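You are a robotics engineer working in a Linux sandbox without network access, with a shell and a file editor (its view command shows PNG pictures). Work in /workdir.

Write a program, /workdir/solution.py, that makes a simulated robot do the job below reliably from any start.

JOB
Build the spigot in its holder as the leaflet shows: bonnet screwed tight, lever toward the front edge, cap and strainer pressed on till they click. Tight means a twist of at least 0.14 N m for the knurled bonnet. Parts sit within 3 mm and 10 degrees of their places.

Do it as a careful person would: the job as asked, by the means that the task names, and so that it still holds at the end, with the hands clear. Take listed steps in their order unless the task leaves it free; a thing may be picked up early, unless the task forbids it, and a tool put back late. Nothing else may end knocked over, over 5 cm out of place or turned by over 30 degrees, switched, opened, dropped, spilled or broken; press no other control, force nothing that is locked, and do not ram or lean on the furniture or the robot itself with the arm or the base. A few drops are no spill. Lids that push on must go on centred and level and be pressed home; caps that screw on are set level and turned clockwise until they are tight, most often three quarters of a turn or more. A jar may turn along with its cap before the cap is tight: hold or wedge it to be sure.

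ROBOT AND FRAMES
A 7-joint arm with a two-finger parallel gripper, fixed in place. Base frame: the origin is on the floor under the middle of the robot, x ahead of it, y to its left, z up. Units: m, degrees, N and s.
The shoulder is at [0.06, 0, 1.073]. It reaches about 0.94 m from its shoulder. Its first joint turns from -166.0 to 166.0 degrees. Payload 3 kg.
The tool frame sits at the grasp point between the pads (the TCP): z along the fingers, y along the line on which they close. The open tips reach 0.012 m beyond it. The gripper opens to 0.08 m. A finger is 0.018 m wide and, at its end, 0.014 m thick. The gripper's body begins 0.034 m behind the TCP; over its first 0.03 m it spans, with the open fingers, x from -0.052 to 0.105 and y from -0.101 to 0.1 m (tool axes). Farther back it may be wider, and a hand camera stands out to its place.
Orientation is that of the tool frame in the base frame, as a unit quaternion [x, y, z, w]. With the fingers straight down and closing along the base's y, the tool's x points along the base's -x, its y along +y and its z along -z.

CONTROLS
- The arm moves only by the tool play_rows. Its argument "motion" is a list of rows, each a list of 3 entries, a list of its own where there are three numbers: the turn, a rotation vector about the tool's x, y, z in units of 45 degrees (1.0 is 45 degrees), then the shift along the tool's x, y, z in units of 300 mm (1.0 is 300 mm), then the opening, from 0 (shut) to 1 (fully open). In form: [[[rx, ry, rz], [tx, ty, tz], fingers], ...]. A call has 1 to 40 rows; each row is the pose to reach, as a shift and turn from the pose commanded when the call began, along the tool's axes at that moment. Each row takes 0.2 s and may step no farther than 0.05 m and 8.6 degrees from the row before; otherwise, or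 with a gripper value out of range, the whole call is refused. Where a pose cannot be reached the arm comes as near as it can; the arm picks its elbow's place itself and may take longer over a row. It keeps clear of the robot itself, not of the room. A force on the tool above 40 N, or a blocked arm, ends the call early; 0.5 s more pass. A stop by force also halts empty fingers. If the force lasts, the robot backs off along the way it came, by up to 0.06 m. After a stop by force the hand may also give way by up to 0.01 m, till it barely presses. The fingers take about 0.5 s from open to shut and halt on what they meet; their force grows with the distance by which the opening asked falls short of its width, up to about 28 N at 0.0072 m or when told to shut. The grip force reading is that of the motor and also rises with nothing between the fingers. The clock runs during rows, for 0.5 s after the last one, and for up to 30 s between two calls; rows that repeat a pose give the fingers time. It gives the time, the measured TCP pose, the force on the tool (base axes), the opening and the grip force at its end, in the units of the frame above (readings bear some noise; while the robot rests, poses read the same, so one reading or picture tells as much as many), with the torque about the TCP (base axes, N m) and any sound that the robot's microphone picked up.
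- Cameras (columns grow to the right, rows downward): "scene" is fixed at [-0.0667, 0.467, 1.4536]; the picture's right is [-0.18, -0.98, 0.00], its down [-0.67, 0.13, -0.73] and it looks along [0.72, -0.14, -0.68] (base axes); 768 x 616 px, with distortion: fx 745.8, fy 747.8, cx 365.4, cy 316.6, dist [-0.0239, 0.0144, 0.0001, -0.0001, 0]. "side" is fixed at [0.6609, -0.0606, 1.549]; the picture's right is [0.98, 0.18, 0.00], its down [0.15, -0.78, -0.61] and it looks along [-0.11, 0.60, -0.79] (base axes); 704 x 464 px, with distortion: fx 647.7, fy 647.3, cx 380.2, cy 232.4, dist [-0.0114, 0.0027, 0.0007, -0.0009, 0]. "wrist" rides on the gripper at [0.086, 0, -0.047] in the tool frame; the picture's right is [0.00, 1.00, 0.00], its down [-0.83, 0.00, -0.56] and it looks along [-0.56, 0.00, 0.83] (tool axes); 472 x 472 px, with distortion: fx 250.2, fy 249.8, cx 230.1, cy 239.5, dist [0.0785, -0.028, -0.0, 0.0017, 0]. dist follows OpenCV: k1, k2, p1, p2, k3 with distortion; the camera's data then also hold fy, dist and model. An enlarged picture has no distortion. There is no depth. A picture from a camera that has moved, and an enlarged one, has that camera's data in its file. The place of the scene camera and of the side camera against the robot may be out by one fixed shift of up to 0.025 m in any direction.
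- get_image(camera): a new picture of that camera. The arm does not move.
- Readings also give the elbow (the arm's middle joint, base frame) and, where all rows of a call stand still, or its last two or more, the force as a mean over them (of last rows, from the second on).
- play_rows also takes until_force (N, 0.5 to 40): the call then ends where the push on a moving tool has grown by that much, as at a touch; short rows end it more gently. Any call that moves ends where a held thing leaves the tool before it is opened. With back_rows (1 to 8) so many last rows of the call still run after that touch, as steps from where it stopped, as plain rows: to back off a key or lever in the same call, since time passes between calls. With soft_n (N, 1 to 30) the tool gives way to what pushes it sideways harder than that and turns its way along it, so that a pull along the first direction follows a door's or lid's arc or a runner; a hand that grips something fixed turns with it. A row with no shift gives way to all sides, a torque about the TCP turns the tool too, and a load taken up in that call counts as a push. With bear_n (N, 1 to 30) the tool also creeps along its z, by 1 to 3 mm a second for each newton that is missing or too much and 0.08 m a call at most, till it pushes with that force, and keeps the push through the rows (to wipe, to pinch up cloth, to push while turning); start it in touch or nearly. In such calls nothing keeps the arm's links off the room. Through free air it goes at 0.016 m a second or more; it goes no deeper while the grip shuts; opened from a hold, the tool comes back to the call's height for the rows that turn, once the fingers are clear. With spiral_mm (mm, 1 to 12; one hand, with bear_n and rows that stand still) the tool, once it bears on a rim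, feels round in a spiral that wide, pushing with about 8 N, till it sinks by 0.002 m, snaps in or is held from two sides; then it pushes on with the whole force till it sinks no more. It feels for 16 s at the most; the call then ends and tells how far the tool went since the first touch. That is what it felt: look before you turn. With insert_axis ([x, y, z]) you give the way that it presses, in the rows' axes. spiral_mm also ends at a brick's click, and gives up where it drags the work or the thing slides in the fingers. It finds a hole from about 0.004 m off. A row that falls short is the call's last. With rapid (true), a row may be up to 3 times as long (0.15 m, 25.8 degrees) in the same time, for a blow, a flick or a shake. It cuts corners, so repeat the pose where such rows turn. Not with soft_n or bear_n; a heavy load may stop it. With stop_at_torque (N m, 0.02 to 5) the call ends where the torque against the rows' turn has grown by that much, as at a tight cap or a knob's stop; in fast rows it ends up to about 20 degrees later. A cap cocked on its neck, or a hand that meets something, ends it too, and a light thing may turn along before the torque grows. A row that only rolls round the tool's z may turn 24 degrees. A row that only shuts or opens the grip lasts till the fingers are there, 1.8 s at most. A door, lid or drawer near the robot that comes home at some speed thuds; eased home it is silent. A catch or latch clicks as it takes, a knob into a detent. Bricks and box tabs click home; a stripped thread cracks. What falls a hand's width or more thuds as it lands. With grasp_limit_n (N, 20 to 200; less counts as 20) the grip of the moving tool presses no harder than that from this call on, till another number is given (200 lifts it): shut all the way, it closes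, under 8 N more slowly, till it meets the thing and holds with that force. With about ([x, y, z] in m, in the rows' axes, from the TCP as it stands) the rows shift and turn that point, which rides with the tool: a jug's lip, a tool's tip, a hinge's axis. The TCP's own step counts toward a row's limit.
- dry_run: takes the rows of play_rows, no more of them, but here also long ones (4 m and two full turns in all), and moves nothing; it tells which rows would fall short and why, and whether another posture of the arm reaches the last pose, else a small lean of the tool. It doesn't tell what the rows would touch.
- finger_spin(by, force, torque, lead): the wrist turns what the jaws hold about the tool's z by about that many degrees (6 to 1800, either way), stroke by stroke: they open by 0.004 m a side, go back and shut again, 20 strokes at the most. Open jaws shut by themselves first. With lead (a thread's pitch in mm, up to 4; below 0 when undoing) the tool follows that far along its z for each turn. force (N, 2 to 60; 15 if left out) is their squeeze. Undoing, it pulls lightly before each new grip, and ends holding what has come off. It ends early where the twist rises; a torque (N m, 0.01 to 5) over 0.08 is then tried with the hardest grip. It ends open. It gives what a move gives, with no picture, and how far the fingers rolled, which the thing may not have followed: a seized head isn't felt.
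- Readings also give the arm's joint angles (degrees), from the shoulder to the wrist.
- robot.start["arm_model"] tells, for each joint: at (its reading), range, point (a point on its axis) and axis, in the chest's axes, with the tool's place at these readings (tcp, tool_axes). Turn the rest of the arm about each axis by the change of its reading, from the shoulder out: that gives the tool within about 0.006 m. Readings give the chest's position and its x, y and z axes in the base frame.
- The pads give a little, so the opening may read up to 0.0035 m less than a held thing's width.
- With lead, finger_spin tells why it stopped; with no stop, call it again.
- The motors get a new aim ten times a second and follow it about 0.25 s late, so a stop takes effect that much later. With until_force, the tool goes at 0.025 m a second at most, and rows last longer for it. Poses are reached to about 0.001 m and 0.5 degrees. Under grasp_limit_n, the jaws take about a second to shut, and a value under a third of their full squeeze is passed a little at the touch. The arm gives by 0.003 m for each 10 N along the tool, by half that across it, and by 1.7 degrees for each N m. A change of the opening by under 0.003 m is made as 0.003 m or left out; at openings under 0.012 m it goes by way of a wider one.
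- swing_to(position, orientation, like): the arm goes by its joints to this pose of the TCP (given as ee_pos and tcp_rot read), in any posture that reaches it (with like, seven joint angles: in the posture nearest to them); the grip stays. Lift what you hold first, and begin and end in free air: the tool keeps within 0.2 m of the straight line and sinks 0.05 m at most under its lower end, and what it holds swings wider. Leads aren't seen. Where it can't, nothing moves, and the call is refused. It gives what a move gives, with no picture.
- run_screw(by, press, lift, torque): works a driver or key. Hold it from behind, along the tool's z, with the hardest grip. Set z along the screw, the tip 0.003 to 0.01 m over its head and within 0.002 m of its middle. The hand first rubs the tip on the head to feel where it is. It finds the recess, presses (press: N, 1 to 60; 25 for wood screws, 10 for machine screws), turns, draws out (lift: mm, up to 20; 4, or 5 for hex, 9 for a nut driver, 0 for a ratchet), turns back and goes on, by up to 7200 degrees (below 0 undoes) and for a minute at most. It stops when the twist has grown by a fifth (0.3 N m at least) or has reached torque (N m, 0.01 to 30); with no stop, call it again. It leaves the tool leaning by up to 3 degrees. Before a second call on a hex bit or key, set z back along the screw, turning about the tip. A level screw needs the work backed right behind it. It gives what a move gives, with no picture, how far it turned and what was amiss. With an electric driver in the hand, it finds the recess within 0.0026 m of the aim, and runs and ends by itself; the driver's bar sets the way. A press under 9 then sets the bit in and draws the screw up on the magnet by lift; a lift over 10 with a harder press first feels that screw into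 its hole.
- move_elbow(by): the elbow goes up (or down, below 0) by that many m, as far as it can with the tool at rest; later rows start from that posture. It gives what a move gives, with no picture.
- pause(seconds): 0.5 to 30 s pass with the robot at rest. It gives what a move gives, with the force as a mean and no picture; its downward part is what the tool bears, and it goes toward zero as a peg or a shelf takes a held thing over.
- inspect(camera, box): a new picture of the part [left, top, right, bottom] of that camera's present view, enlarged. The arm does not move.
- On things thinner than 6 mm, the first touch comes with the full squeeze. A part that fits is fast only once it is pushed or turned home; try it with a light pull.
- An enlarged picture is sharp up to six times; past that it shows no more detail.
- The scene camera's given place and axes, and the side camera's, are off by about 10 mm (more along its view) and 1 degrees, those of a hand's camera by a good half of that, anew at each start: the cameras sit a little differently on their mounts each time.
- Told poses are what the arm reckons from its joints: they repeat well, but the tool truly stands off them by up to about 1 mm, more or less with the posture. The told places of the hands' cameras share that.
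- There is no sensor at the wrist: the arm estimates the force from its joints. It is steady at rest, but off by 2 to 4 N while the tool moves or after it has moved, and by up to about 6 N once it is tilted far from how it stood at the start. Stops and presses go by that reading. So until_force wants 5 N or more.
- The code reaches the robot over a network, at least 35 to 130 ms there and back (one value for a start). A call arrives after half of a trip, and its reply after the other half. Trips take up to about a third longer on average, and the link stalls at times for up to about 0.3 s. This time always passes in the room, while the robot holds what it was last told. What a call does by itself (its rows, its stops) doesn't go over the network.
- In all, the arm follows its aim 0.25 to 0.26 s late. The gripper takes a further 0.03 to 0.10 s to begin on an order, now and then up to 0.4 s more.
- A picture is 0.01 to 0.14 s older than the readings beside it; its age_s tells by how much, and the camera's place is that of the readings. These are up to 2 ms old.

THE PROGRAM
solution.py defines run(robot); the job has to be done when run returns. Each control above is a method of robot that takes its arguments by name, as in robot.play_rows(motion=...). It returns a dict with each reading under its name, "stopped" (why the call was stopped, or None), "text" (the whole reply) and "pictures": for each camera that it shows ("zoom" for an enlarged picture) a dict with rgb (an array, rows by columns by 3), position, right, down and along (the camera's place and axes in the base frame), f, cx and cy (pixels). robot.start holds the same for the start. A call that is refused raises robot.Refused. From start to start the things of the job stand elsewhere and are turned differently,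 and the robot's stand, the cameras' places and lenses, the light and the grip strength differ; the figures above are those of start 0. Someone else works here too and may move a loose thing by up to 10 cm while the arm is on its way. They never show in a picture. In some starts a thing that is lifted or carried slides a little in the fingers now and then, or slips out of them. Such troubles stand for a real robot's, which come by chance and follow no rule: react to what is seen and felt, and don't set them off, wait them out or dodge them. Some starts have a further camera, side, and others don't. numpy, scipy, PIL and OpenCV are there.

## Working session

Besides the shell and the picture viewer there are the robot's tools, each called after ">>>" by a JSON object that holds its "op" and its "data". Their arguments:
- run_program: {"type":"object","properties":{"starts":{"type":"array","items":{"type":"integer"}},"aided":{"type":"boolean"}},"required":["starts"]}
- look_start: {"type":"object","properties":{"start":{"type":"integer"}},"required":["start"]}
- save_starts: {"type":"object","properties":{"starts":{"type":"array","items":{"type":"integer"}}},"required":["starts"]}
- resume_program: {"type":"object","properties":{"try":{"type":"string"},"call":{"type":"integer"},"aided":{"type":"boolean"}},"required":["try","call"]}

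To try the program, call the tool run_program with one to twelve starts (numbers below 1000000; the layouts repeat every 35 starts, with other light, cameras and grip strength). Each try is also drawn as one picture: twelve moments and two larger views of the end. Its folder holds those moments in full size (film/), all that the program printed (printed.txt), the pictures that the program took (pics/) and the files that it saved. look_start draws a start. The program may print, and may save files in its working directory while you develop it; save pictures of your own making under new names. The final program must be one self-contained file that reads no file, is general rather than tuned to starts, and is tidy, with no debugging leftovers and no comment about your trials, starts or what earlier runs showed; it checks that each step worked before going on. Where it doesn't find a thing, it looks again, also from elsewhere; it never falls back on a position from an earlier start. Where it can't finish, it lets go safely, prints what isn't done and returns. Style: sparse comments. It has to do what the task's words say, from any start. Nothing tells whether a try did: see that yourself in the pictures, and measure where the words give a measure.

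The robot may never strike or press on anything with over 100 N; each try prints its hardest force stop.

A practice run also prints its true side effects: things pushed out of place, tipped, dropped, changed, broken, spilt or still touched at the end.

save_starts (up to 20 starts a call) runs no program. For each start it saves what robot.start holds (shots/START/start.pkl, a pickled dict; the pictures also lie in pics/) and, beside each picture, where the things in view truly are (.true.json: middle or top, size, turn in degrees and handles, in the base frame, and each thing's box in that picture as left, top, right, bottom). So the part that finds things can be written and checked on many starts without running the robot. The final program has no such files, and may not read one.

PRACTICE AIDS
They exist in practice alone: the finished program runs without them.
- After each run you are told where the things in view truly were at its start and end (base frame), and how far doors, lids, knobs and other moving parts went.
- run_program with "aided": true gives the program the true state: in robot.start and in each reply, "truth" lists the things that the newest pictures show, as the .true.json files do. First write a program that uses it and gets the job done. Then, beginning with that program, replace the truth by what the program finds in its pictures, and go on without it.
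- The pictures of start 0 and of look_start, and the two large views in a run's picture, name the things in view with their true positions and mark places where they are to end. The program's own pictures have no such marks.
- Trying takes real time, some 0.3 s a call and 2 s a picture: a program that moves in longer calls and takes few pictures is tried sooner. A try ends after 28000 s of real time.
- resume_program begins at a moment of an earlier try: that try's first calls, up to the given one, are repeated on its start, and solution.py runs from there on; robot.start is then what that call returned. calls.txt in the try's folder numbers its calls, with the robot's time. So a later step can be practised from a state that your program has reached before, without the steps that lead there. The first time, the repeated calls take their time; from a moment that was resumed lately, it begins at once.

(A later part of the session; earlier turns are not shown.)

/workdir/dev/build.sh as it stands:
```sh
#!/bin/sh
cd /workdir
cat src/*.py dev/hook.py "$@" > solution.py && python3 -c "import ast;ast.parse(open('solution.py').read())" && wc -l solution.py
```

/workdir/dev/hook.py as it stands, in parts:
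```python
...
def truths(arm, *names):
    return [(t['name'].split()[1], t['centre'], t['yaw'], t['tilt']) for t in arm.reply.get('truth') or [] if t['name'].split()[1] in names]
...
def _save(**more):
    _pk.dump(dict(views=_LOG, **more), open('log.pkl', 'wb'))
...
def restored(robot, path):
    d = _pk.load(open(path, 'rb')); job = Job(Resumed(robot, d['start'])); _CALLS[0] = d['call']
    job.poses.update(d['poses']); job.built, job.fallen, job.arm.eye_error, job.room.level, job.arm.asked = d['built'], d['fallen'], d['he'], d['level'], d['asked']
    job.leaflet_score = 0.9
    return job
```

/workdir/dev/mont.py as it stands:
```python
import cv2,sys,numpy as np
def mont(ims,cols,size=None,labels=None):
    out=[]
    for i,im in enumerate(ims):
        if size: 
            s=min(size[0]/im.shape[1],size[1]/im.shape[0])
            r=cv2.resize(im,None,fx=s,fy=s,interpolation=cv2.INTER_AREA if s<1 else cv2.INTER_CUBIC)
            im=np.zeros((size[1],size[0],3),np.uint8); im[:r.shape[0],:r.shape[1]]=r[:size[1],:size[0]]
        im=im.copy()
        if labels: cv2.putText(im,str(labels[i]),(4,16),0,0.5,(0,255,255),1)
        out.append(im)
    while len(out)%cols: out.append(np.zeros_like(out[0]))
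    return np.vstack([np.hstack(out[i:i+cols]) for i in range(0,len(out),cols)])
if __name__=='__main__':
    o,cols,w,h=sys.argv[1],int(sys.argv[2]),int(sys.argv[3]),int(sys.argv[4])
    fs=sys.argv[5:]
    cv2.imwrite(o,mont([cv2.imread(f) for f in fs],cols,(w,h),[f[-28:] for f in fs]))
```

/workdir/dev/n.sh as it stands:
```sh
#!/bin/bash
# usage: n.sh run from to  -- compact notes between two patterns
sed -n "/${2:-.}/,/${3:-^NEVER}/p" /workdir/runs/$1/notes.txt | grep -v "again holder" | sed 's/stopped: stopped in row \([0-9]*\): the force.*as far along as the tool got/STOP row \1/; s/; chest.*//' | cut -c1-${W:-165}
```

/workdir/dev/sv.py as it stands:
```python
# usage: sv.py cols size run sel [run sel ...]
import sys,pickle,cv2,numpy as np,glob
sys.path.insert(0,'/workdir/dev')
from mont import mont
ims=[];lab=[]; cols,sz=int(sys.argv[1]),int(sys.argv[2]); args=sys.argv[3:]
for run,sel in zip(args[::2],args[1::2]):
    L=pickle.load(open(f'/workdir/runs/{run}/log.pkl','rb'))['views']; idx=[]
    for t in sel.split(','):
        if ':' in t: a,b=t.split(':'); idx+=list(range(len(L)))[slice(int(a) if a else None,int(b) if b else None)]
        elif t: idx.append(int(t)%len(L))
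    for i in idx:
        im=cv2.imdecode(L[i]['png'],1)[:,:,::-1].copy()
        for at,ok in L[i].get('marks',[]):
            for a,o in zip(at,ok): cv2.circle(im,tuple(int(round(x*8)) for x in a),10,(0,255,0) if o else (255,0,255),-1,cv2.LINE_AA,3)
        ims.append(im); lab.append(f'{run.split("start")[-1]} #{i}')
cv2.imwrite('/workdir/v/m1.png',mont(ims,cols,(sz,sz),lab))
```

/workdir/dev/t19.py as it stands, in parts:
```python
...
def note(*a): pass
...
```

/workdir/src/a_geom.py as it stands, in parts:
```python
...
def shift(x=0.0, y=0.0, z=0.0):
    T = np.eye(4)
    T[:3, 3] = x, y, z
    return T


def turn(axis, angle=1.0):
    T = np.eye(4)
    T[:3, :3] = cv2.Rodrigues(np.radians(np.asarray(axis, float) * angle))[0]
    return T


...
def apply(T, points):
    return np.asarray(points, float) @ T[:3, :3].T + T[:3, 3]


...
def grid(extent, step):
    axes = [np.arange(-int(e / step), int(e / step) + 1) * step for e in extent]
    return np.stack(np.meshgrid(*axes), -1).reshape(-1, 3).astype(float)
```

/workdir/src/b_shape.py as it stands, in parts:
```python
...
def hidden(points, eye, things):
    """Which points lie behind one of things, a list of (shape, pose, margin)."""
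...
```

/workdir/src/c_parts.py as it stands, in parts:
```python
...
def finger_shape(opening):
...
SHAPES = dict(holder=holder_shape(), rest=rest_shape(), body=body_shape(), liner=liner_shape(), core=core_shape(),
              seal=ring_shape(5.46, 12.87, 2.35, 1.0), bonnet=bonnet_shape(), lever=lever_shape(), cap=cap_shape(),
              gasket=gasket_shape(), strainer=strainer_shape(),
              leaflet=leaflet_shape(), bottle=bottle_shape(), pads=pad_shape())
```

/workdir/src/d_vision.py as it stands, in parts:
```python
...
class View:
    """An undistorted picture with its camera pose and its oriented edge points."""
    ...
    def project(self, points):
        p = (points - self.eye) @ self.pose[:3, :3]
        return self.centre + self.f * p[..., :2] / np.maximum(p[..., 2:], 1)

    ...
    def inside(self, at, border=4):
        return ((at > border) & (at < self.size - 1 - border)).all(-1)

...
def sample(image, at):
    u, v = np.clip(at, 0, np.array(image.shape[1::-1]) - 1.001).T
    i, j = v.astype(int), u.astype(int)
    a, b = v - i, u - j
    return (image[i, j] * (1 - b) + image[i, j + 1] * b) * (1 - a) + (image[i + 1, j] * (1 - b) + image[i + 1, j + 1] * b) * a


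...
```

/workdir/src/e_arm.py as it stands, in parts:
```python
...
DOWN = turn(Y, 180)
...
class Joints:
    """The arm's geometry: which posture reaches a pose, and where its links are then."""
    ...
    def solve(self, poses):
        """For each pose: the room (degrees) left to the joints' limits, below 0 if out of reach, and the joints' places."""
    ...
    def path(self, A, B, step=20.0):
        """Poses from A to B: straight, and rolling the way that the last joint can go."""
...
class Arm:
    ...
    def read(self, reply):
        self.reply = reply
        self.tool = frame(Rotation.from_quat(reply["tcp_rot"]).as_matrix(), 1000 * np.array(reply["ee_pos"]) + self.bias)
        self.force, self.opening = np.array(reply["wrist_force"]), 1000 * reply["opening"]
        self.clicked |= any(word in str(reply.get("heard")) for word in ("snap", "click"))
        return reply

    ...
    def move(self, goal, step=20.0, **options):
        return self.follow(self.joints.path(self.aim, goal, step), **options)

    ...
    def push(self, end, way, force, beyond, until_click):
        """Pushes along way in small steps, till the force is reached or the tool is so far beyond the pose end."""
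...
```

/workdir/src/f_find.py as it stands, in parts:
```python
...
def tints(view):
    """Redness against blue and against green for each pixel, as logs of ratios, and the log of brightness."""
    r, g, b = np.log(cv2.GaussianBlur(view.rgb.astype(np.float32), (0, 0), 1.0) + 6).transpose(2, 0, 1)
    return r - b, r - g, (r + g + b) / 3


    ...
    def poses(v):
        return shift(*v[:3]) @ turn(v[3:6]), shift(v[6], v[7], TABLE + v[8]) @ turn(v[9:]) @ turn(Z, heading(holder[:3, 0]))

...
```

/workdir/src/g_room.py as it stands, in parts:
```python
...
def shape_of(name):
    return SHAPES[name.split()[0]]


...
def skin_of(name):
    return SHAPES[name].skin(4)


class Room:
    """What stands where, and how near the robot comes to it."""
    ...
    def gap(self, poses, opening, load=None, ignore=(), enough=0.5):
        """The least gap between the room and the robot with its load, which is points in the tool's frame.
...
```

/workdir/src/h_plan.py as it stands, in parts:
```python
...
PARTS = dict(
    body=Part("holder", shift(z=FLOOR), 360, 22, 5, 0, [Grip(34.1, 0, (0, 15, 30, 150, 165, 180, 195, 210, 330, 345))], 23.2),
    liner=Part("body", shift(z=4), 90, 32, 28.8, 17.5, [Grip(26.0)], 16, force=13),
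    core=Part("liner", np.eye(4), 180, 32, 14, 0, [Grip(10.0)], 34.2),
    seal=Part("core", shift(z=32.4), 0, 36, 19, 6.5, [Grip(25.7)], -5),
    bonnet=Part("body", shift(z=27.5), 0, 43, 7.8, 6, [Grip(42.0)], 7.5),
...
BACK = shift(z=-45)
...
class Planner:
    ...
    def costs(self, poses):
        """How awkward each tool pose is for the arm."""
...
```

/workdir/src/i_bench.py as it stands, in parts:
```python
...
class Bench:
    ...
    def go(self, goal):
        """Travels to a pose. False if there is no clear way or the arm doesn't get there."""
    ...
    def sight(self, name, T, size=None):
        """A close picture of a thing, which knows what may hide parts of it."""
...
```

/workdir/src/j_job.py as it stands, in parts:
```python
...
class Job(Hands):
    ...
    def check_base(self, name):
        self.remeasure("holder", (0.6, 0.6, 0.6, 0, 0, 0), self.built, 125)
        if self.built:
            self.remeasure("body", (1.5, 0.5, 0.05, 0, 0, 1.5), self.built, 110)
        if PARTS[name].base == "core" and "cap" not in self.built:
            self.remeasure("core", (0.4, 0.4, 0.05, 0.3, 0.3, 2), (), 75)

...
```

View /workdir/v/m1.png

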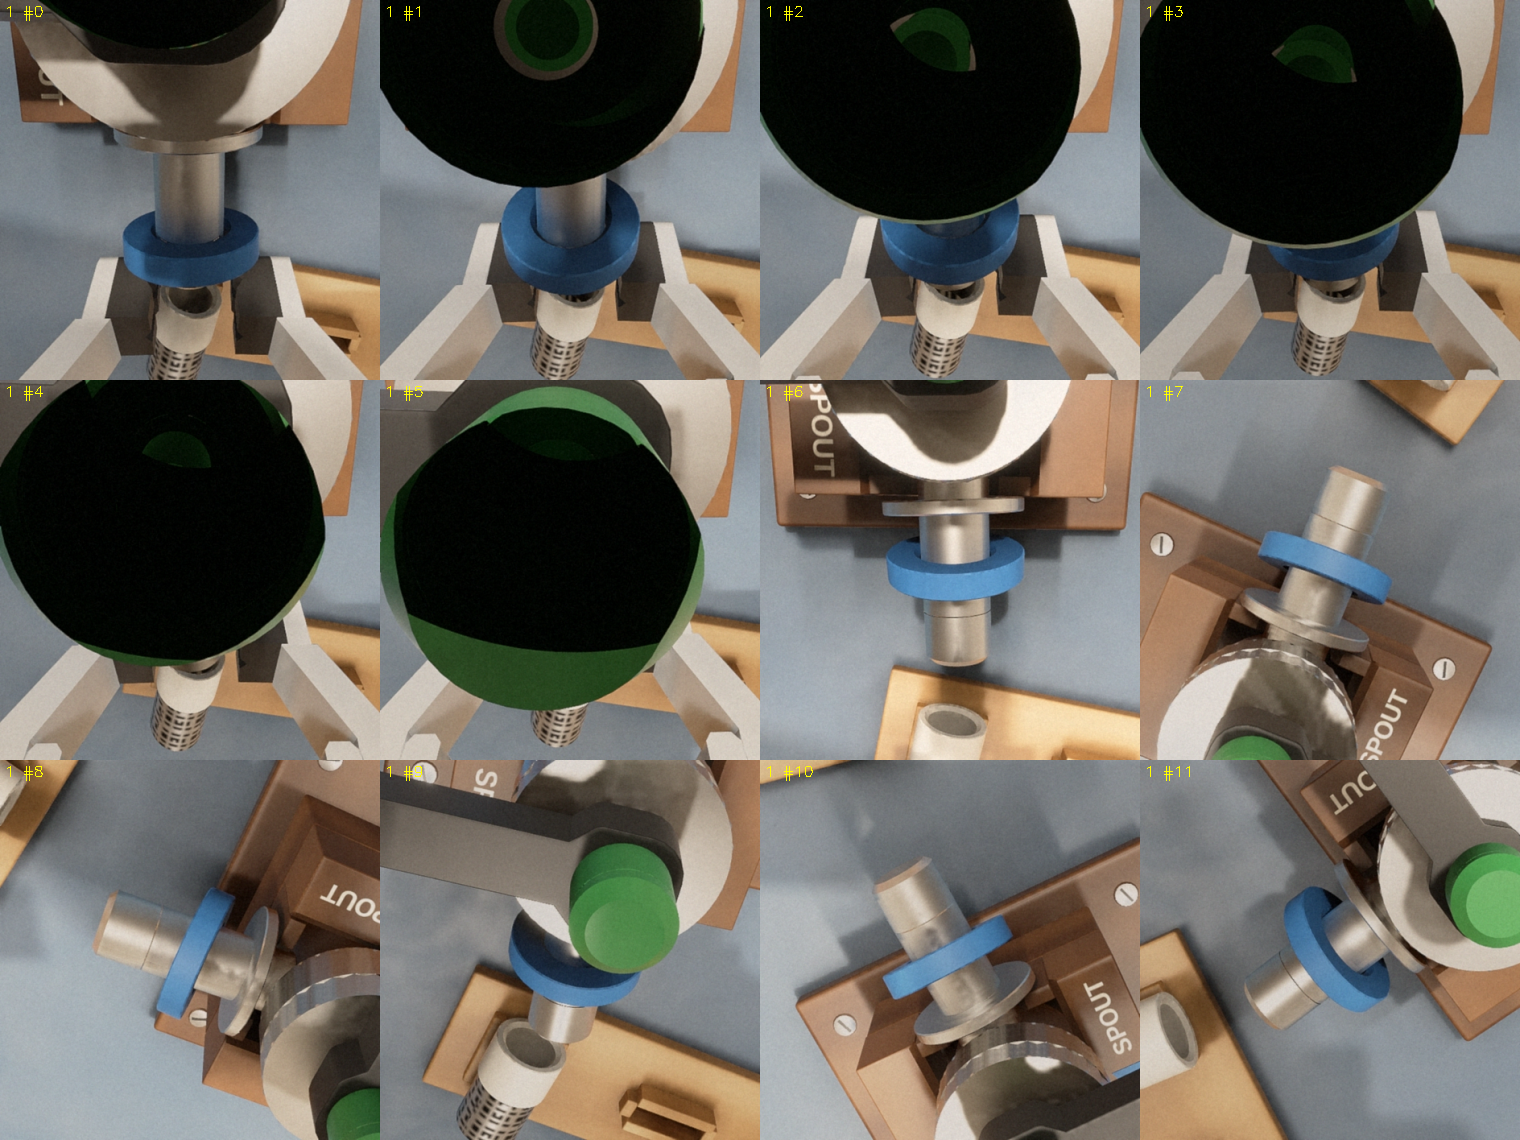

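```bash
cd /workdir && cat > dev/run_g1.py <<'E'


def run(robot):
    job = restored(robot, '/workdir/runs/035_start1/state_cap.pkl'); arm = job.arm
    arm.asked = 20
    job.check_base('gasket')
    seat = job.seat('gasket'); way = -seat[:3, 2]
    job.poses['gasket'] = seat @ shift(z=23.7)
    def corner(floor, a, t):
        return turn(Z, a) @ shift(z=floor) @ DOWN @ turn(Y, t) @ shift(x=9 * np.sign(t), z=-12)
    tools = [seat @ corner(3.05, a, t) for a in range(0, 360, 180) for t in (56, -56)]
    for T in tools: note(T, job.room.gap([T], 20, ignore=('gasket',)), job.room.gap([T], None, ignore=('gasket',)), job.planner.costs([T]), inv(seat) @ T @ shift(9, 0, 12), inv(seat) @ T @ shift(-9, 0, 12))
    tools = [seat @ turn(Z, a) @ shift(z=3.05) @ DOWN @ turn(Y, t) @ shift(x=x, z=-12) for a in range(0, 360, 180) for t in (56, -56) for x in (9, -9)]
    tools = [T for T in tools if min(apply(inv(seat) @ T, [(9, 0, 12), (-9, 0, 12)])[:, 2]) > 3]
    end = tools[int(np.argmin(job.planner.costs(tools)))]
    note('end', end, job.room.gap([end], 20, ignore=('gasket',)), job.room.gap([end], None, ignore=('gasket',)))
    before = shift(*-28 * way)
    job.go(before @ end @ BACK); arm.move(before @ end)
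    def tell(tag):
        job.sight('gasket', seat @ shift(z=10), 90)
        note(tag, arm.force, [(n, (inv(job.poses['body']) @ shift(*1000*np.array(c)))[:3,3].round(1).tolist(), y, t) for n, c, y, t in truths(arm, 'gasket', 'body')])
    tell('start')
    arm.push(end, way, 26, 4, False)
    tell('pushed')
    arm.move(before @ end, 8)
    tell('back')
    arm.move(before @ end @ BACK, 8)
    tell('away')
    _save(he=job.arm.eye_error, poses=job.poses, start=robot.start)
E
dev/build.sh dev/run_g1.py
```

```text
1846 solution.py
```

>>> {"op": "resume_program", "data": {"try": "035_start1", "call": 375, "aided": true}}

```text
start 1: the program crashed; ended at 518 s after 2 calls; force stops 1, the hardest at 40 N; side effects: none; picture: runs/037_start1/film.png
truly, at the start (base frame, m): spigot body middle [0.653, 0.496, 0.758], turned -120.0 degrees; valve liner middle [0.29, 0.452, 0.755], turned 67.0 degrees; valve core middle [0.29, 0.674, 0.773], turned 54.0 degrees; stem seal middle [0.566, 0.662, 0.755], turned -12.0 degrees; spigot lever middle [0.382, 0.438, 0.746], turned -75.0 degrees; shank gasket middle [0.555, 0.608, 0.762], turned -102.0 degrees; knurled bonnet middle [0.326, 0.524, 0.75], turned -165.0 degrees; stem cap middle [0.506, 0.473, 0.748], turned 111.0 degrees; mesh strainer middle [0.548, 0.551, 0.757], turned 155.0 degrees
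truly, at the end (base frame, m): spigot body middle [0.433, 0.555, 0.792], turned 1.0 degrees; valve liner middle [0.433, 0.555, 0.793], turned 0.0 degrees; valve core middle [0.433, 0.555, 0.811], turned -1.0 degrees; stem seal middle [0.434, 0.555, 0.811], turned -132.0 degrees; spigot lever middle [0.433, 0.534, 0.828], turned -1.0 degrees; shank gasket middle [0.486, 0.556, 0.792], turned 31.0 degrees; knurled bonnet middle [0.433, 0.555, 0.812], turned -128.0 degrees; stem cap middle [0.433, 0.555, 0.843], turned 100.0 degrees; mesh strainer middle [0.548, 0.552, 0.757], turned 157.0 degrees; parts rest middle [0.555, 0.608, 0.748], turned -12.0 degrees; spigot leaflet middle [0.434, 0.869, 0.873], turned 8.0 degrees; gift bottle middle [0.123, 0.55, 0.812], turned 0.0 degrees; gift bottle middle [0.123, 0.635, 0.812], turned 25.0 degrees; gift bottle middle [0.123, 0.465, 0.812], turned -25.0 degrees; mint infuser middle [0.895, 0.555, 0.763], turned 0.0 degrees; ginger infuser middle [0.895, 0.645, 0.763], turned 0.0 degrees
Traceback (most recent call last):
  File "solution.py", line 1829, in run
    for T in tools: note(T, job.room.gap([T], 20, ignore=('gasket',)), job.room.gap([T], None, ignore=('gasket',)), job.planner.costs([T]), inv(seat) @ T @ shift(9, 0, 12), inv(seat) @ T @ shift(-9, 0, 12))
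                    ~~~~^^^^^^^^^^^^^^^^^^^^^^^^^^^^^^^^^^^^^^^^^^^^^^^^^^^^^^^^^^^^^^^^^^^^^^^^^^^^^^^^^^^^^^^^^^^^^^^^^^^^^^^^^^^^^^^^^^^^^^^^^^^^^^^^^^^^^^^^^^^^^^^^^^^^^^^^^^^^^^^^^^^^^^^^^^^^^^^^^^^^^^
  File "solution.py", line 1780, in note
    if a[0] == 'DONE' and _JOB: _state(_JOB[0], a[1])
       ^^^^^^^^^^^^^^
ValueError: The truth value of an array with more than one element is ambiguous. Use a.any() or a.all()
```

```bash
cd /workdir && cut -c1-220 runs/037_start1/notes.txt; python3 dev/sv.py 4 300 037_start1 2:
```

```text
c352    again holder [0.42 0.43 -0.55 | -0.0 0.0 0.0] 0.74 #0
c353    again body [-0.09 0.22 -0.00 | -0.0 0.0 -0.5] 0.45 #1
c353 [481.4 557.2 787.7 | z -0.562 -0.013 0.827 yaw 0.9] -223.75 -223.75 [inf] [-10.1 -0.0 18.0 | z -0.829 0.000 -0.559 yaw -180.0] [0.0 0.0 3.1 | z -0.829 0.000 -0.559 yaw -180.0]Traceback (most recent call last):
  File "/workdir/dev/sv.py", line 7, in <module>
    L=pickle.load(open(f'/workdir/runs/{run}/log.pkl','rb'))['views']; idx=[]
                  ~~~~^^^^^^^^^^^^^^^^^^^^^^^^^^^^^^^^^^^^^
FileNotFoundError: [Errno 2] No such file or directory: '/workdir/runs/037_start1/log.pkl'
```

View /workdir/v/m1.png

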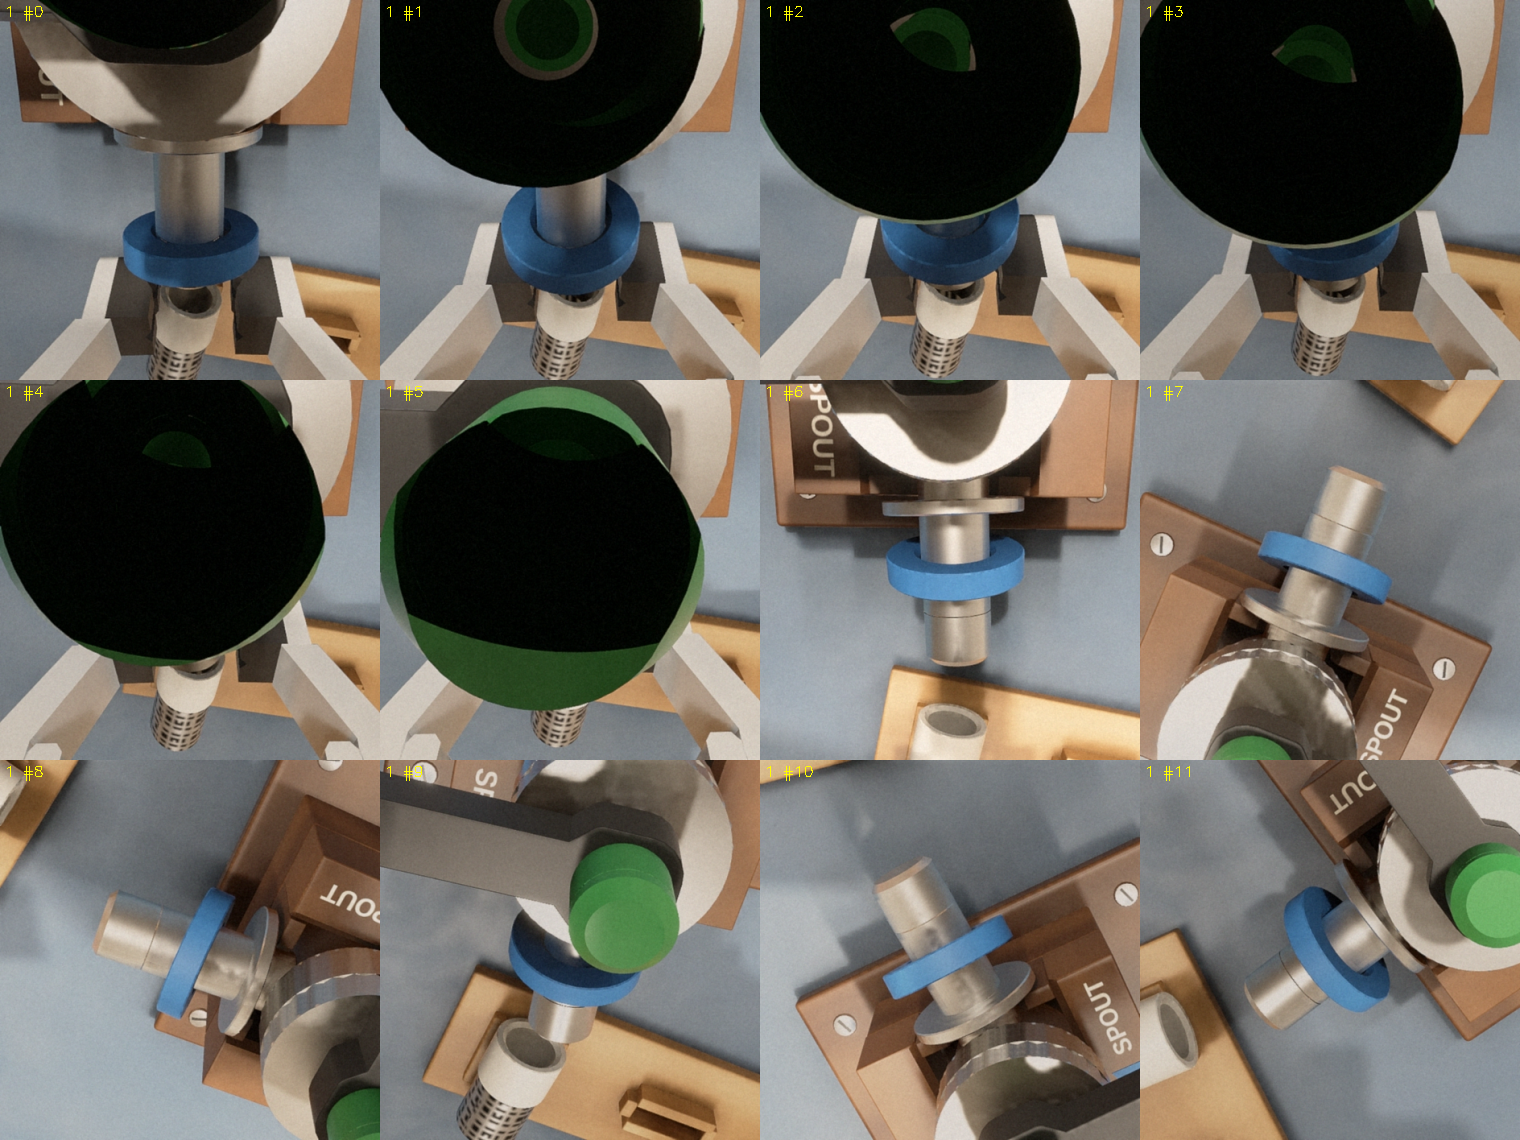

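```bash
cd /workdir && sed -i '/for T in tools: note(T/d; /tools = \[seat @ corner/d' dev/run_g1.py && dev/build.sh dev/run_g1.py
```

```text
1844 solution.py
```

>>> {"op": "resume_program", "data": {"try": "035_start1", "call": 375, "aided": true}}

```text
start 1: the program ran to its end; ended at 545 s after 27 calls; force stops 0; side effects: none; picture: runs/038_start1/film.png
truly, at the start (base frame, m): spigot body middle [0.653, 0.496, 0.758], turned -120.0 degrees; valve liner middle [0.29, 0.452, 0.755], turned 67.0 degrees; valve core middle [0.29, 0.674, 0.773], turned 54.0 degrees; stem seal middle [0.566, 0.662, 0.755], turned -12.0 degrees; spigot lever middle [0.382, 0.438, 0.746], turned -75.0 degrees; shank gasket middle [0.555, 0.608, 0.762], turned -102.0 degrees; knurled bonnet middle [0.326, 0.524, 0.75], turned -165.0 degrees; stem cap middle [0.506, 0.473, 0.748], turned 111.0 degrees; mesh strainer middle [0.548, 0.551, 0.757], turned 155.0 degrees
truly, at the end (base frame, m): spigot body middle [0.434, 0.555, 0.792], turned 2.0 degrees; spigot lever middle [0.434, 0.534, 0.828], turned 0.0 degrees; shank gasket middle [0.464, 0.556, 0.792], turned 93.0 degrees; knurled bonnet middle [0.434, 0.555, 0.812], turned -127.0 degrees; stem cap middle [0.434, 0.555, 0.843], turned 102.0 degrees; mesh strainer middle [0.548, 0.552, 0.757], turned 157.0 degrees; parts rest middle [0.555, 0.608, 0.748], turned -12.0 degrees; spigot leaflet middle [0.434, 0.869, 0.873], turned 8.0 degrees; mint infuser middle [0.895, 0.555, 0.763], turned 0.0 degrees; gift bottle middle [0.123, 0.55, 0.812], turned 0.0 degrees; berry infuser middle [0.895, 0.465, 0.763], turned 0.0 degrees; ginger infuser middle [0.895, 0.645, 0.763], turned 0.0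 degrees; gift bottle middle [0.123, 0.635, 0.812], turned 25.0 degrees; gift bottle middle [0.123, 0.465, 0.812], turned -25.0 degrees
```

```bash
cd /workdir && cut -c1-220 runs/038_start1/notes.txt; python3 dev/sv.py 4 300 038_start1 2:
```

```text
c352    again holder [0.41 0.57 -0.52 | -0.0 0.0 0.0] 0.77 #0
c353    again body [-0.23 0.22 0.00 | -0.0 0.0 -0.6] 0.46 #1
c353 end [481.2 557.3 797.6 | z -0.556 -0.007 -0.831 yaw -178.9] 1.98 15.30
c353    no route [500.9 558.0 841.6 | z -0.345 -0.011 -0.939 yaw 2.5] [534.2 558.1 835.1 | z -0.556 -0.007 -0.831 yaw -178.9]
c356 start [0.3, 0.1, 0.8] [('body', [-0.9, -1.5, 17.0], 0.0, 0), ('gasket', [52.1, -2.4, 16.8], -14.0, 101)]
c357    push -28.1 lag 0.9 [0.9, 0.3, -0.1] [26.5, 0.6, -0.3] False
c358    push -26.5 lag 0.6 [1.5, 1.5, -1.1] [23.7, 1.2, 0.6] False
c359    push -23.7 lag 0.3 [1.9, 1.4, 0.1] [20.9, 0.7, 0.1] False
c360    push -20.9 lag 0.2 [1.9, 0.4, 1.9] [18.3, 0.1, -0.2] False
c361    push -18.3 lag 0.3 [1.4, 0.8, 1.8] [15.9, 0.5, -0.3] False
c362    push -15.9 lag 0.5 [1.2, 0.4, 0.4] [13.6, 0.8, 0.1] False
c363    push -13.6 lag 0.6 [2.6, 1.6, 1.4] [11.2, 0.6, -0.7] False
c364    push -11.2 lag 0.0 [0.4, 1.5, 1.5] [8.1, 0.9, -0.5] False
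c365    push -8.1 lag 0.7 [1.3, 0.7, 0.4] [6.3, 0.4, -0.3] False
c366    push -6.3 lag 1.0 [2.5, 0.7, 1.3] [4.1, 0.6, -0.6] False
c367    push -4.1 lag 0.1 [2.0, 1.4, -1.1] [0.7, 0.6, -0.3] False
c368    push -0.7 lag 1.4 [3.6, -0.6, 0.7] [-0.5, 0.3, 0.6] False
c369    push 0.5 lag 3.6 [9.6, -0.5, -0.1] [-0.8, -0.1, 0.3] False
c370    push 0.8 lag 6.0 [13.4, -0.8, -0.2] [-0.9, -0.0, 0.3] False
c371    push 0.9 lag 8.4 [18.6, -0.9, -0.4] [-1.0, 0.1, 0.3] False
c372    push 1.0 lag 11.0 [21.4, 1.2, -1.5] [-0.9, 0.9, 0.5] False
c373    push 0.9 lag 13.4 [26.4, -0.2, -1.0] [-1.0, 0.9, 0.4] False
c374 pushed [26.7, -0.1, -0.2] [('body', [-0.9, -1.5, 17.0], 0.0, 0), ('gasket', [29.1, -2.0, 16.9], 88.0, 90)]
c376 back [-0.6, 2.8, 1.1] [('body', [0.1, -1.5, 17.0], 2.0, 0), ('gasket', [30.1, -1.0, 16.9], 93.0, 90)]
c378 away [0.4, 0.1, 1.7] [('body', [0.1, -1.5, 17.0], 2.0, 0), ('gasket', [30.1, -1.0, 16.9], 93.0, 90)]
```

```bash
cd /workdir && cat > dev/t20.py <<'E'
exec(open('dev/lib.py').read())
def note(*a): pass
d=pickle.load(open('runs/035_start1/state_cap.pkl','rb')); L=pickle.load(open('runs/038_start1/log.pkl','rb'))['views']
room=Room(Joints(d['start'])); room.poses.update(L[2]['poses']); room.level=d['level']
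A=L[1]['tool']; B=L[2]['tool']@BACK
need=max(min(room.gap([A,B],40,enough=-3),8)-1.5,-3); print(need, room.gap([A],40),room.gap([B],40))
for height in min(A[2, 3], B[2, 3]) + np.array([0, 15, 30, 50, 70, 90, 120, 160, 210, 280]):
    up, over = (shift(z=max(height - T[2, 3], 0)) @ T for T in (A, B))
    across = [up] + room.joints.path(up, over, 15)
    print(round(height),room.gap(across,40,enough=-99),room.gap(room.joints.path(A,up,15),40,enough=-99),room.gap(room.joints.path(over,B,15),40,enough=-99), room.joints.solve(across)[0].round())
E
OMP_NUM_THREADS=1 python3 dev/t20.py
```

```text
-3 23.590949477867262 -inf
835 -inf 23.590949477867262 -inf [36. 35. 33. 32. 31. 30. 29. 27. 26. 25. 23. 22. 20. 18. 16. 14. 12.  9.
  5.  0. -1. -1. -1. -1. -1. -1.]
850 -inf 30 -inf [36. 35. 34. 32. 31. 30. 29. 28. 26. 25. 23. 22. 20. 18. 16. 14. 12.  9.
  6.  1. -1. -1. -1. -1. -1. -1.]
865 -inf 30 -inf [36. 35. 34. 32. 31. 30. 29. 28. 26. 25. 23. 22. 20. 18. 17. 14. 12.  9.
  6.  2. -1. -1. -1. -1. -1. -1.]
885 -inf 30 -inf [35. 34. 33. 32. 31. 30. 29. 27. 26. 25. 23. 22. 20. 18. 16. 14. 12.  9.
  6.  1. -1. -1. -1. -1. -1. -1.]
905 -inf 30 -inf [35. 34. 33. 32. 31. 29. 28. 27. 25. 24. 22. 21. 19. 17. 15. 13. 11.  8.
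  4. -1. -1. -1. -1. -1. -1. -1.]
925 -inf 30 -inf [34. 33. 32. 31. 30. 28. 27. 26. 24. 23. 21. 20. 18. 16. 14. 12.  9.  6.
  1. -1. -1. -1. -1. -1. -1. -1.]
955 -inf 30 -inf [32. 31. 30. 29. 28. 26. 25. 24. 22. 21. 19. 17. 15. 13. 11.  8.  4. -1.
 -1. -1. -1. -1. -1. -1. -1. -1.]
995 -inf 30 -inf [29. 28. 27. 25. 24. 22. 21. 19. 18. 16. 14. 11.  9.  5.  1. -1. -1. -1.
 -1. -1. -1. -1. -1. -1. -1. -1.]
1045 -inf 30 -inf [22. 21. 19. 17. 15. 13. 11.  9.  5.  1. -1. -1. -1. -1. -1. -1. -1. -1.
 -1. -1. -1. -1. -1. -1. -1. -1.]
1115 -inf -inf -inf [-1. -1. -1. -1. -1. -1. -1. -1. -1. -1. -1. -1. -1. -1. -1. -1. -1. -1.
 -1. -1. -1. -1. -1. -1. -1. -1.]
```

```bash
cd /workdir && for s in 0 1 2 4; do echo == $s; grep -E "liner (on base|inserted|press)" runs/035_start$s/notes.txt | cut -c1-120; done; dev/n.sh 035_start4 "liner inserted" "FAILED" | grep push | head -42 | cut -c1-100
```

```text
== 0
c77 liner inserted [-0.44 -0.56 25.22 | 0.0 -0.0 0.3] [0.5, -2.5, 0.0] False
c82 liner on base [0.0 0.7 24.8 | z 0.008 -0.003 1.000 yaw -179.7] 0.80 #45
c82 liner press lean 0 roll -34
c108 liner on base [0.0 0.8 1.3 | z 0.006 -0.007 1.000 yaw -179.7] 0.80 #50
c108 liner press lean 0 roll -33
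c125 liner on base [0.0 0.2 -0.0 | z -0.025 -0.012 1.000 yaw -179.7] 0.72 #55
== 1
c81 liner inserted [0.46 0.88 24.56 | 0.5 -0.2 0.3] [-0.5, -1.1, 12.4] False
c87 liner on base [0.34 0.66 24.17 | 0.3 -0.2 -0.1] 0.74 #51
c87 liner press lean 0 roll -33
c113 liner on base [0.58 0.53 1.13 | -0.0 -0.1 -0.1] 0.74 #56
c113 liner press lean 0 roll -47
c130 liner on base [-0.56 0.18 0.14 | 0.4 0.3 -0.1] 0.45 #61
c134 liner on base [-0.04 0.27 9.07 | 0.4 -0.1 0.4] 0.47 #64
c134 liner press lean 0 roll -33
c157 liner on base [-0.61 0.15 0.17 | -0.1 0.4 0.4] 0.48 #69
== 2
c79 liner inserted [0.21 -0.05 23.28 | 0.3 -0.1 -0.3] [1.1, -0.4, 1.8] False
c84 liner on base [0.4 0.5 23.1 | z 0.007 -0.007 1.000 yaw 89.7] 0.76 #49
c84 liner press lean 0 roll -36
c108 liner on base [0.3 0.5 1.5 | z 0.001 0.005 1.000 yaw 89.7] 0.75 #54
c108 liner press lean 0 roll -34
c124 liner on base [0.3 0.1 0.4 | z -0.015 0.013 1.000 yaw 89.7] 0.67 #59
== 4
c120 liner inserted [0.85 -1.02 25.04 | 0.1 0.1 0.3] [-4.0, -1.8, 12.2] False
c126 liner on base [0.6 0.7 24.6 | z -0.001 -0.000 1.000 yaw 89.9] 0.75 #57
c126 liner press lean 0 roll -38
c153 liner on base [0.4 0.7 1.5 | z -0.004 0.005 1.000 yaw 89.9] 0.76 #62
c153 liner press lean 0 roll -37
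c170 liner on base [-0.2 0.2 0.4 | z 0.003 -0.011 1.000 yaw 89.9] 0.38 #67
c174 liner on base [-0.2 0.1 1.0 | z 0.003 0.011 1.000 yaw 89.9] 0.46 #70
c174 liner press lean 0 roll -37
c194 liner on base [-0.7 0.4 0.2 | z 0.006 -0.014 1.000 yaw 89.9] 0.44 #75
c198 liner on base [-0.1 0.1 9.1 | z 0.001 0.002 1.000 yaw 90.2] 0.48 #78
c198 liner press lean 0 roll -37
c219 liner on base [-0.4 0.3 0.3 | z -0.001 -0.014 1.000 yaw 90.2] 0.38 #83
c223 liner on base [-0.1 0.2 9.0 | z 0.002 -0.001 1.000 yaw 90.6] 0.46 #86
c223 liner press lean 0 roll -39
c243 liner on base [-0.3 0.2 0.2 | z -0.001 -0.012 1.000 yaw 90.6] 0.37 #91
c247 liner on base [-0.1 0.0 8.9 | z 0.004 0.003 1.000 yaw 90.8] 0.48 #94
c131    push -27.2 lag 0.2 [-0.2, 1.3, 0.4] [0.4, 0.0, 24.9] False
c132    push -24.9 lag 1.0 [-0.8, 0.5, 3.3] [0.3, -0.3, 23.2] False
c133    push -23.2 lag 3.4 [-1.9, 0.2, 6.8] [0.4, -0.4, 23.1] False
c134    push -23.1 lag 5.8 [-1.5, 0.0, 11.3] [0.4, -0.3, 23.0] False
c135    push -23.0 lag 7.8 [-2.2, 0.3, 12.3] [0.3, -0.2, 22.5] False
c136    push -22.5 lag 8.7 [-1.5, 1.2, 15.0] [0.1, 0.0, 20.9] False
c137    push -20.9 lag 9.4 [0.9, 1.8, 15.9] [0.3, -0.3, 19.1] False
c138    push -19.1 lag 8.5 [0.6, 1.4, 14.9] [0.2, 0.0, 15.7] False
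c139    push -15.7 lag 8.3 [0.9, 2.7, 17.4] [0.2, -0.2, 13.0] False
c140    push -13.0 lag 8.5 [0.5, 3.1, 16.1] [0.3, 0.0, 10.7] False
c141    push -10.7 lag 8.6 [-0.9, 2.6, 16.1] [0.4, -0.1, 8.3] False
c142    push -8.3 lag 9.1 [-0.6, 2.2, 16.0] [0.2, -0.1, 6.3] False
c143    push -6.3 lag 9.1 [-1.5, 1.6, 16.2] [0.4, -0.3, 3.8] False
c144    push -3.8 lag 9.0 [-1.2, 0.6, 14.1] [0.2, -0.1, 1.2] False
c145    push -1.2 lag 10.4 [-1.8, -0.2, 17.7] [0.3, -0.1, 0.1] False
c146    push -0.1 lag 12.9 [-4.7, -0.7, 22.9] [0.3, -0.1, 0.1] False
c147    push -0.1 lag 15.4 [-2.2, 1.0, 25.2] [0.3, -0.1, 0.1] False
c148    push -0.1 lag 17.8 [-4.7, 0.3, 30.6] [0.3, -0.1, -0.0] False
c158    push -5.0 lag -0.0 [-0.3, 1.1, -1.5] [0.3, 0.0, 2.5] False
c159    push -2.5 lag 1.7 [-0.1, 0.1, 1.9] [0.4, -0.3, 1.7] False
c160    push -1.7 lag 4.0 [-0.2, 0.0, 5.2] [0.6, -0.2, 1.5] False
c161    push -1.5 lag 6.5 [-1.7, -0.8, 8.6] [0.6, -0.3, 1.5] False
c162    push -1.5 lag 8.3 [-1.7, 0.5, 12.4] [-0.0, 0.2, 0.8] False
c163    push -0.8 lag 10.5 [-2.2, -0.2, 16.3] [0.2, 0.1, 0.5] False
c164    push -0.5 lag 12.8 [-1.8, 0.2, 19.5] [0.2, 0.1, 0.3] False
c179    push -4.5 lag -0.7 [-0.2, 2.2, 1.2] [0.1, 0.3, 1.3] False
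c180    push -1.3 lag 0.5 [-0.6, 1.0, 2.0] [0.3, 0.1, 0.0] False
c181    push -0.0 lag 2.9 [-2.1, 1.1, 6.3] [0.5, 0.0, -0.1] False
c182    push 0.1 lag 5.2 [-2.7, 0.5, 11.2] [0.5, 0.0, -0.3] False
c183    push 0.3 lag 7.7 [-2.1, -0.4, 14.0] [0.5, 0.1, -0.3] False
c184    push 0.3 lag 10.1 [-3.6, -1.0, 17.6] [0.5, 0.0, -0.4] False
c185    push 0.4 lag 12.5 [-3.3, 0.0, 22.1] [0.5, 0.0, -0.5] False
c186    push 0.5 lag 15.0 [-4.4, 0.5, 25.9] [0.6, 0.0, -0.5] False
c187    push 0.5 lag 17.5 [-4.3, -0.1, 30.5] [0.6, 0.1, -0.5] False
c188    push 0.5 lag 20.0 [-3.0, -0.6, 33.6] [0.5, 0.2, -0.5] False
c189    push 0.5 lag 22.4 [-5.3, -1.5, 39.3] [0.6, 0.1, -0.6] False
c203    push -12.5 lag -0.4 [-0.6, -1.8, 0.1] [0.2, 0.2, 9.6] False
c204    push -9.6 lag -0.1 [-0.2, -0.7, 0.1] [0.2, 0.1, 7.4] False
c205    push -7.4 lag -0.1 [-1.0, -1.3, 0.2] [0.3, 0.0, 4.9] False
c206    push -4.9 lag -0.1 [-0.3, -0.3, -0.4] [0.4, 0.4, 2.4] False
c207    push -2.4 lag 0.2 [-1.4, 0.8, 0.3] [0.5, 0.1, 0.2] False
c208    push -0.2 lag 2.5 [-1.1, 0.6, 3.5] [0.4, 0.2, -0.0] False
```

```bash
cd /workdir && python3 dev/sv.py 3 470 035_start0 55 035_start1 56,61 035_start4 67,70,78
```

```text
(no output)
```

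View /workdir/v/m1.png

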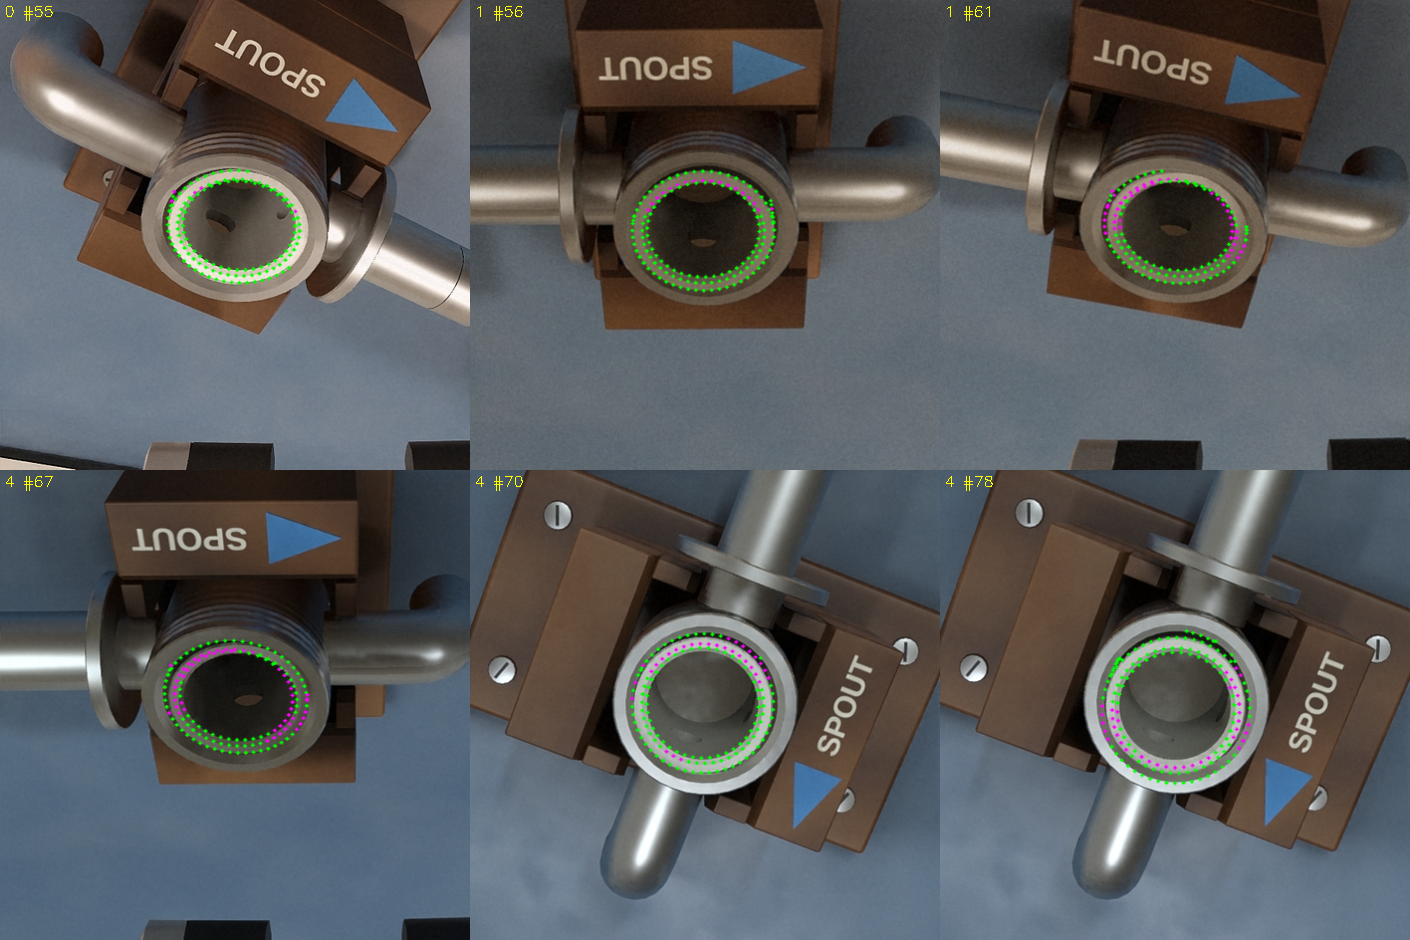

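```bash
cd /workdir && cat > dev/t21.py <<'E'
exec(open('dev/lib.py').read())
import re,collections
def note(*a): pass
S=collections.defaultdict(list)
def surface(name,T,view,screens):
    p=apply(T,skin_of(name)); p=p[view.inside(view.project(p))]
    if not len(p): return p
    return p[~hidden(p,view.eye,[(SHAPES[name],T,-0.3)]+screens)]
for run in sys.argv[1:]:
    D=pickle.load(open(f'runs/{run}/log.pkl','rb'))['views']
    def V(i):
        d=D[i]; v=View(dict(rgb=cv2.imdecode(d['png'],1),f=d['f'],cx=d['centre'][0],cy=d['centre'][1]),d['pose']); v.tool=d['tool']; return v
    H=D[-1]['poses']['holder']; v=V(4); at=v.project(apply(H,grid((250,150,0),10))); at=at[v.inside(at)]
    bench=np.array([np.median(sample(t,at)) for t in tints(v)]); print(run,'bench',bench.round(2))
    for line in open(f'runs/{run}/notes.txt'):
        m=re.match(r'c\d+ (\w+) (lies|on base) .*\] (\d\.\d\d) .*#(\d+)',line)
        if not m or float(m[3])<0.55: continue
        n,i=m[1],int(m[4])
        if i+1>=len(D): continue
        P=D[i+1]['poses']
        if n not in P: continue
        v=V(i); p=surface(n,P[n],v,[(finger_shape(D[i]['opening']),v.tool,0.3)]+[(shape_of(o),T,-0.1) for o,T in P.items() if o!=n and o in PARTS or o in('holder','rest')])
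        if len(p)>5: S[n,m[2]].append([np.median(sample(t,v.project(p))) for t in tints(v)]-bench)
for k,v in sorted(S.items()): v=np.array(v); print(k,len(v),v.min(0).round(2),v.max(0).round(2))
E
OMP_NUM_THREADS=1 python3 dev/t21.py 035_start0 035_start1 035_start2 035_start4
```

```text
035_start0 bench [-0.11 -0.04  5.08]
035_start1 bench [-0.05 -0.03  4.81]
035_start2 bench [-0.17 -0.09  4.89]
035_start4 bench [-0.28 -0.15  4.78]
('body', 'lies') 4 [ 0.1   0.05 -0.8 ] [ 0.27  0.12 -0.48]
('body', 'on base') 4 [ 0.28  0.13 -0.6 ] [ 0.33  0.15 -0.53]
('bonnet', 'lies') 3 [ 0.27  0.12 -0.31] [ 0.31  0.14 -0.25]
('bonnet', 'on base') 6 [ 0.29  0.13 -0.5 ] [ 0.37  0.17 -0.26]
('cap', 'lies') 3 [ 0.01 -0.56 -1.  ] [ 0.13 -0.47 -0.79]
('cap', 'on base') 6 [ 0.1  -0.53 -1.21] [ 0.18 -0.39 -0.45]
('core', 'lies') 2 [ 0.11  0.05 -0.51] [ 0.15  0.07 -0.42]
('core', 'on base') 3 [ 0.28  0.12 -0.4 ] [ 0.33  0.15 -0.29]
('gasket', 'lies') 3 [-0.59 -0.32 -0.89] [-0.56 -0.3  -0.78]
('gasket', 'on base') 2 [-0.52 -0.29 -0.61] [-0.45 -0.25 -0.58]
('lever', 'lies') 6 [ 0.    0.   -1.32] [ 0.36  0.16 -0.15]
('lever', 'on base') 4 [ 0.26  0.12 -1.28] [ 0.41  0.19 -0.65]
('liner', 'lies') 4 [ 0.26  0.12 -0.34] [ 0.27  0.12 -0.13]
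('liner', 'on base') 10 [ 0.3   0.13 -0.76] [ 0.4   0.17 -0.01]
('seal', 'lies') 4 [ 1.36  1.03 -1.01] [ 1.65  1.27 -0.37]
('seal', 'on base') 6 [ 1.3   1.03 -1.29] [ 1.57  1.25 -0.65]
('strainer', 'lies') 2 [ 0.35  0.16 -0.67] [ 0.4   0.18 -0.59]
```

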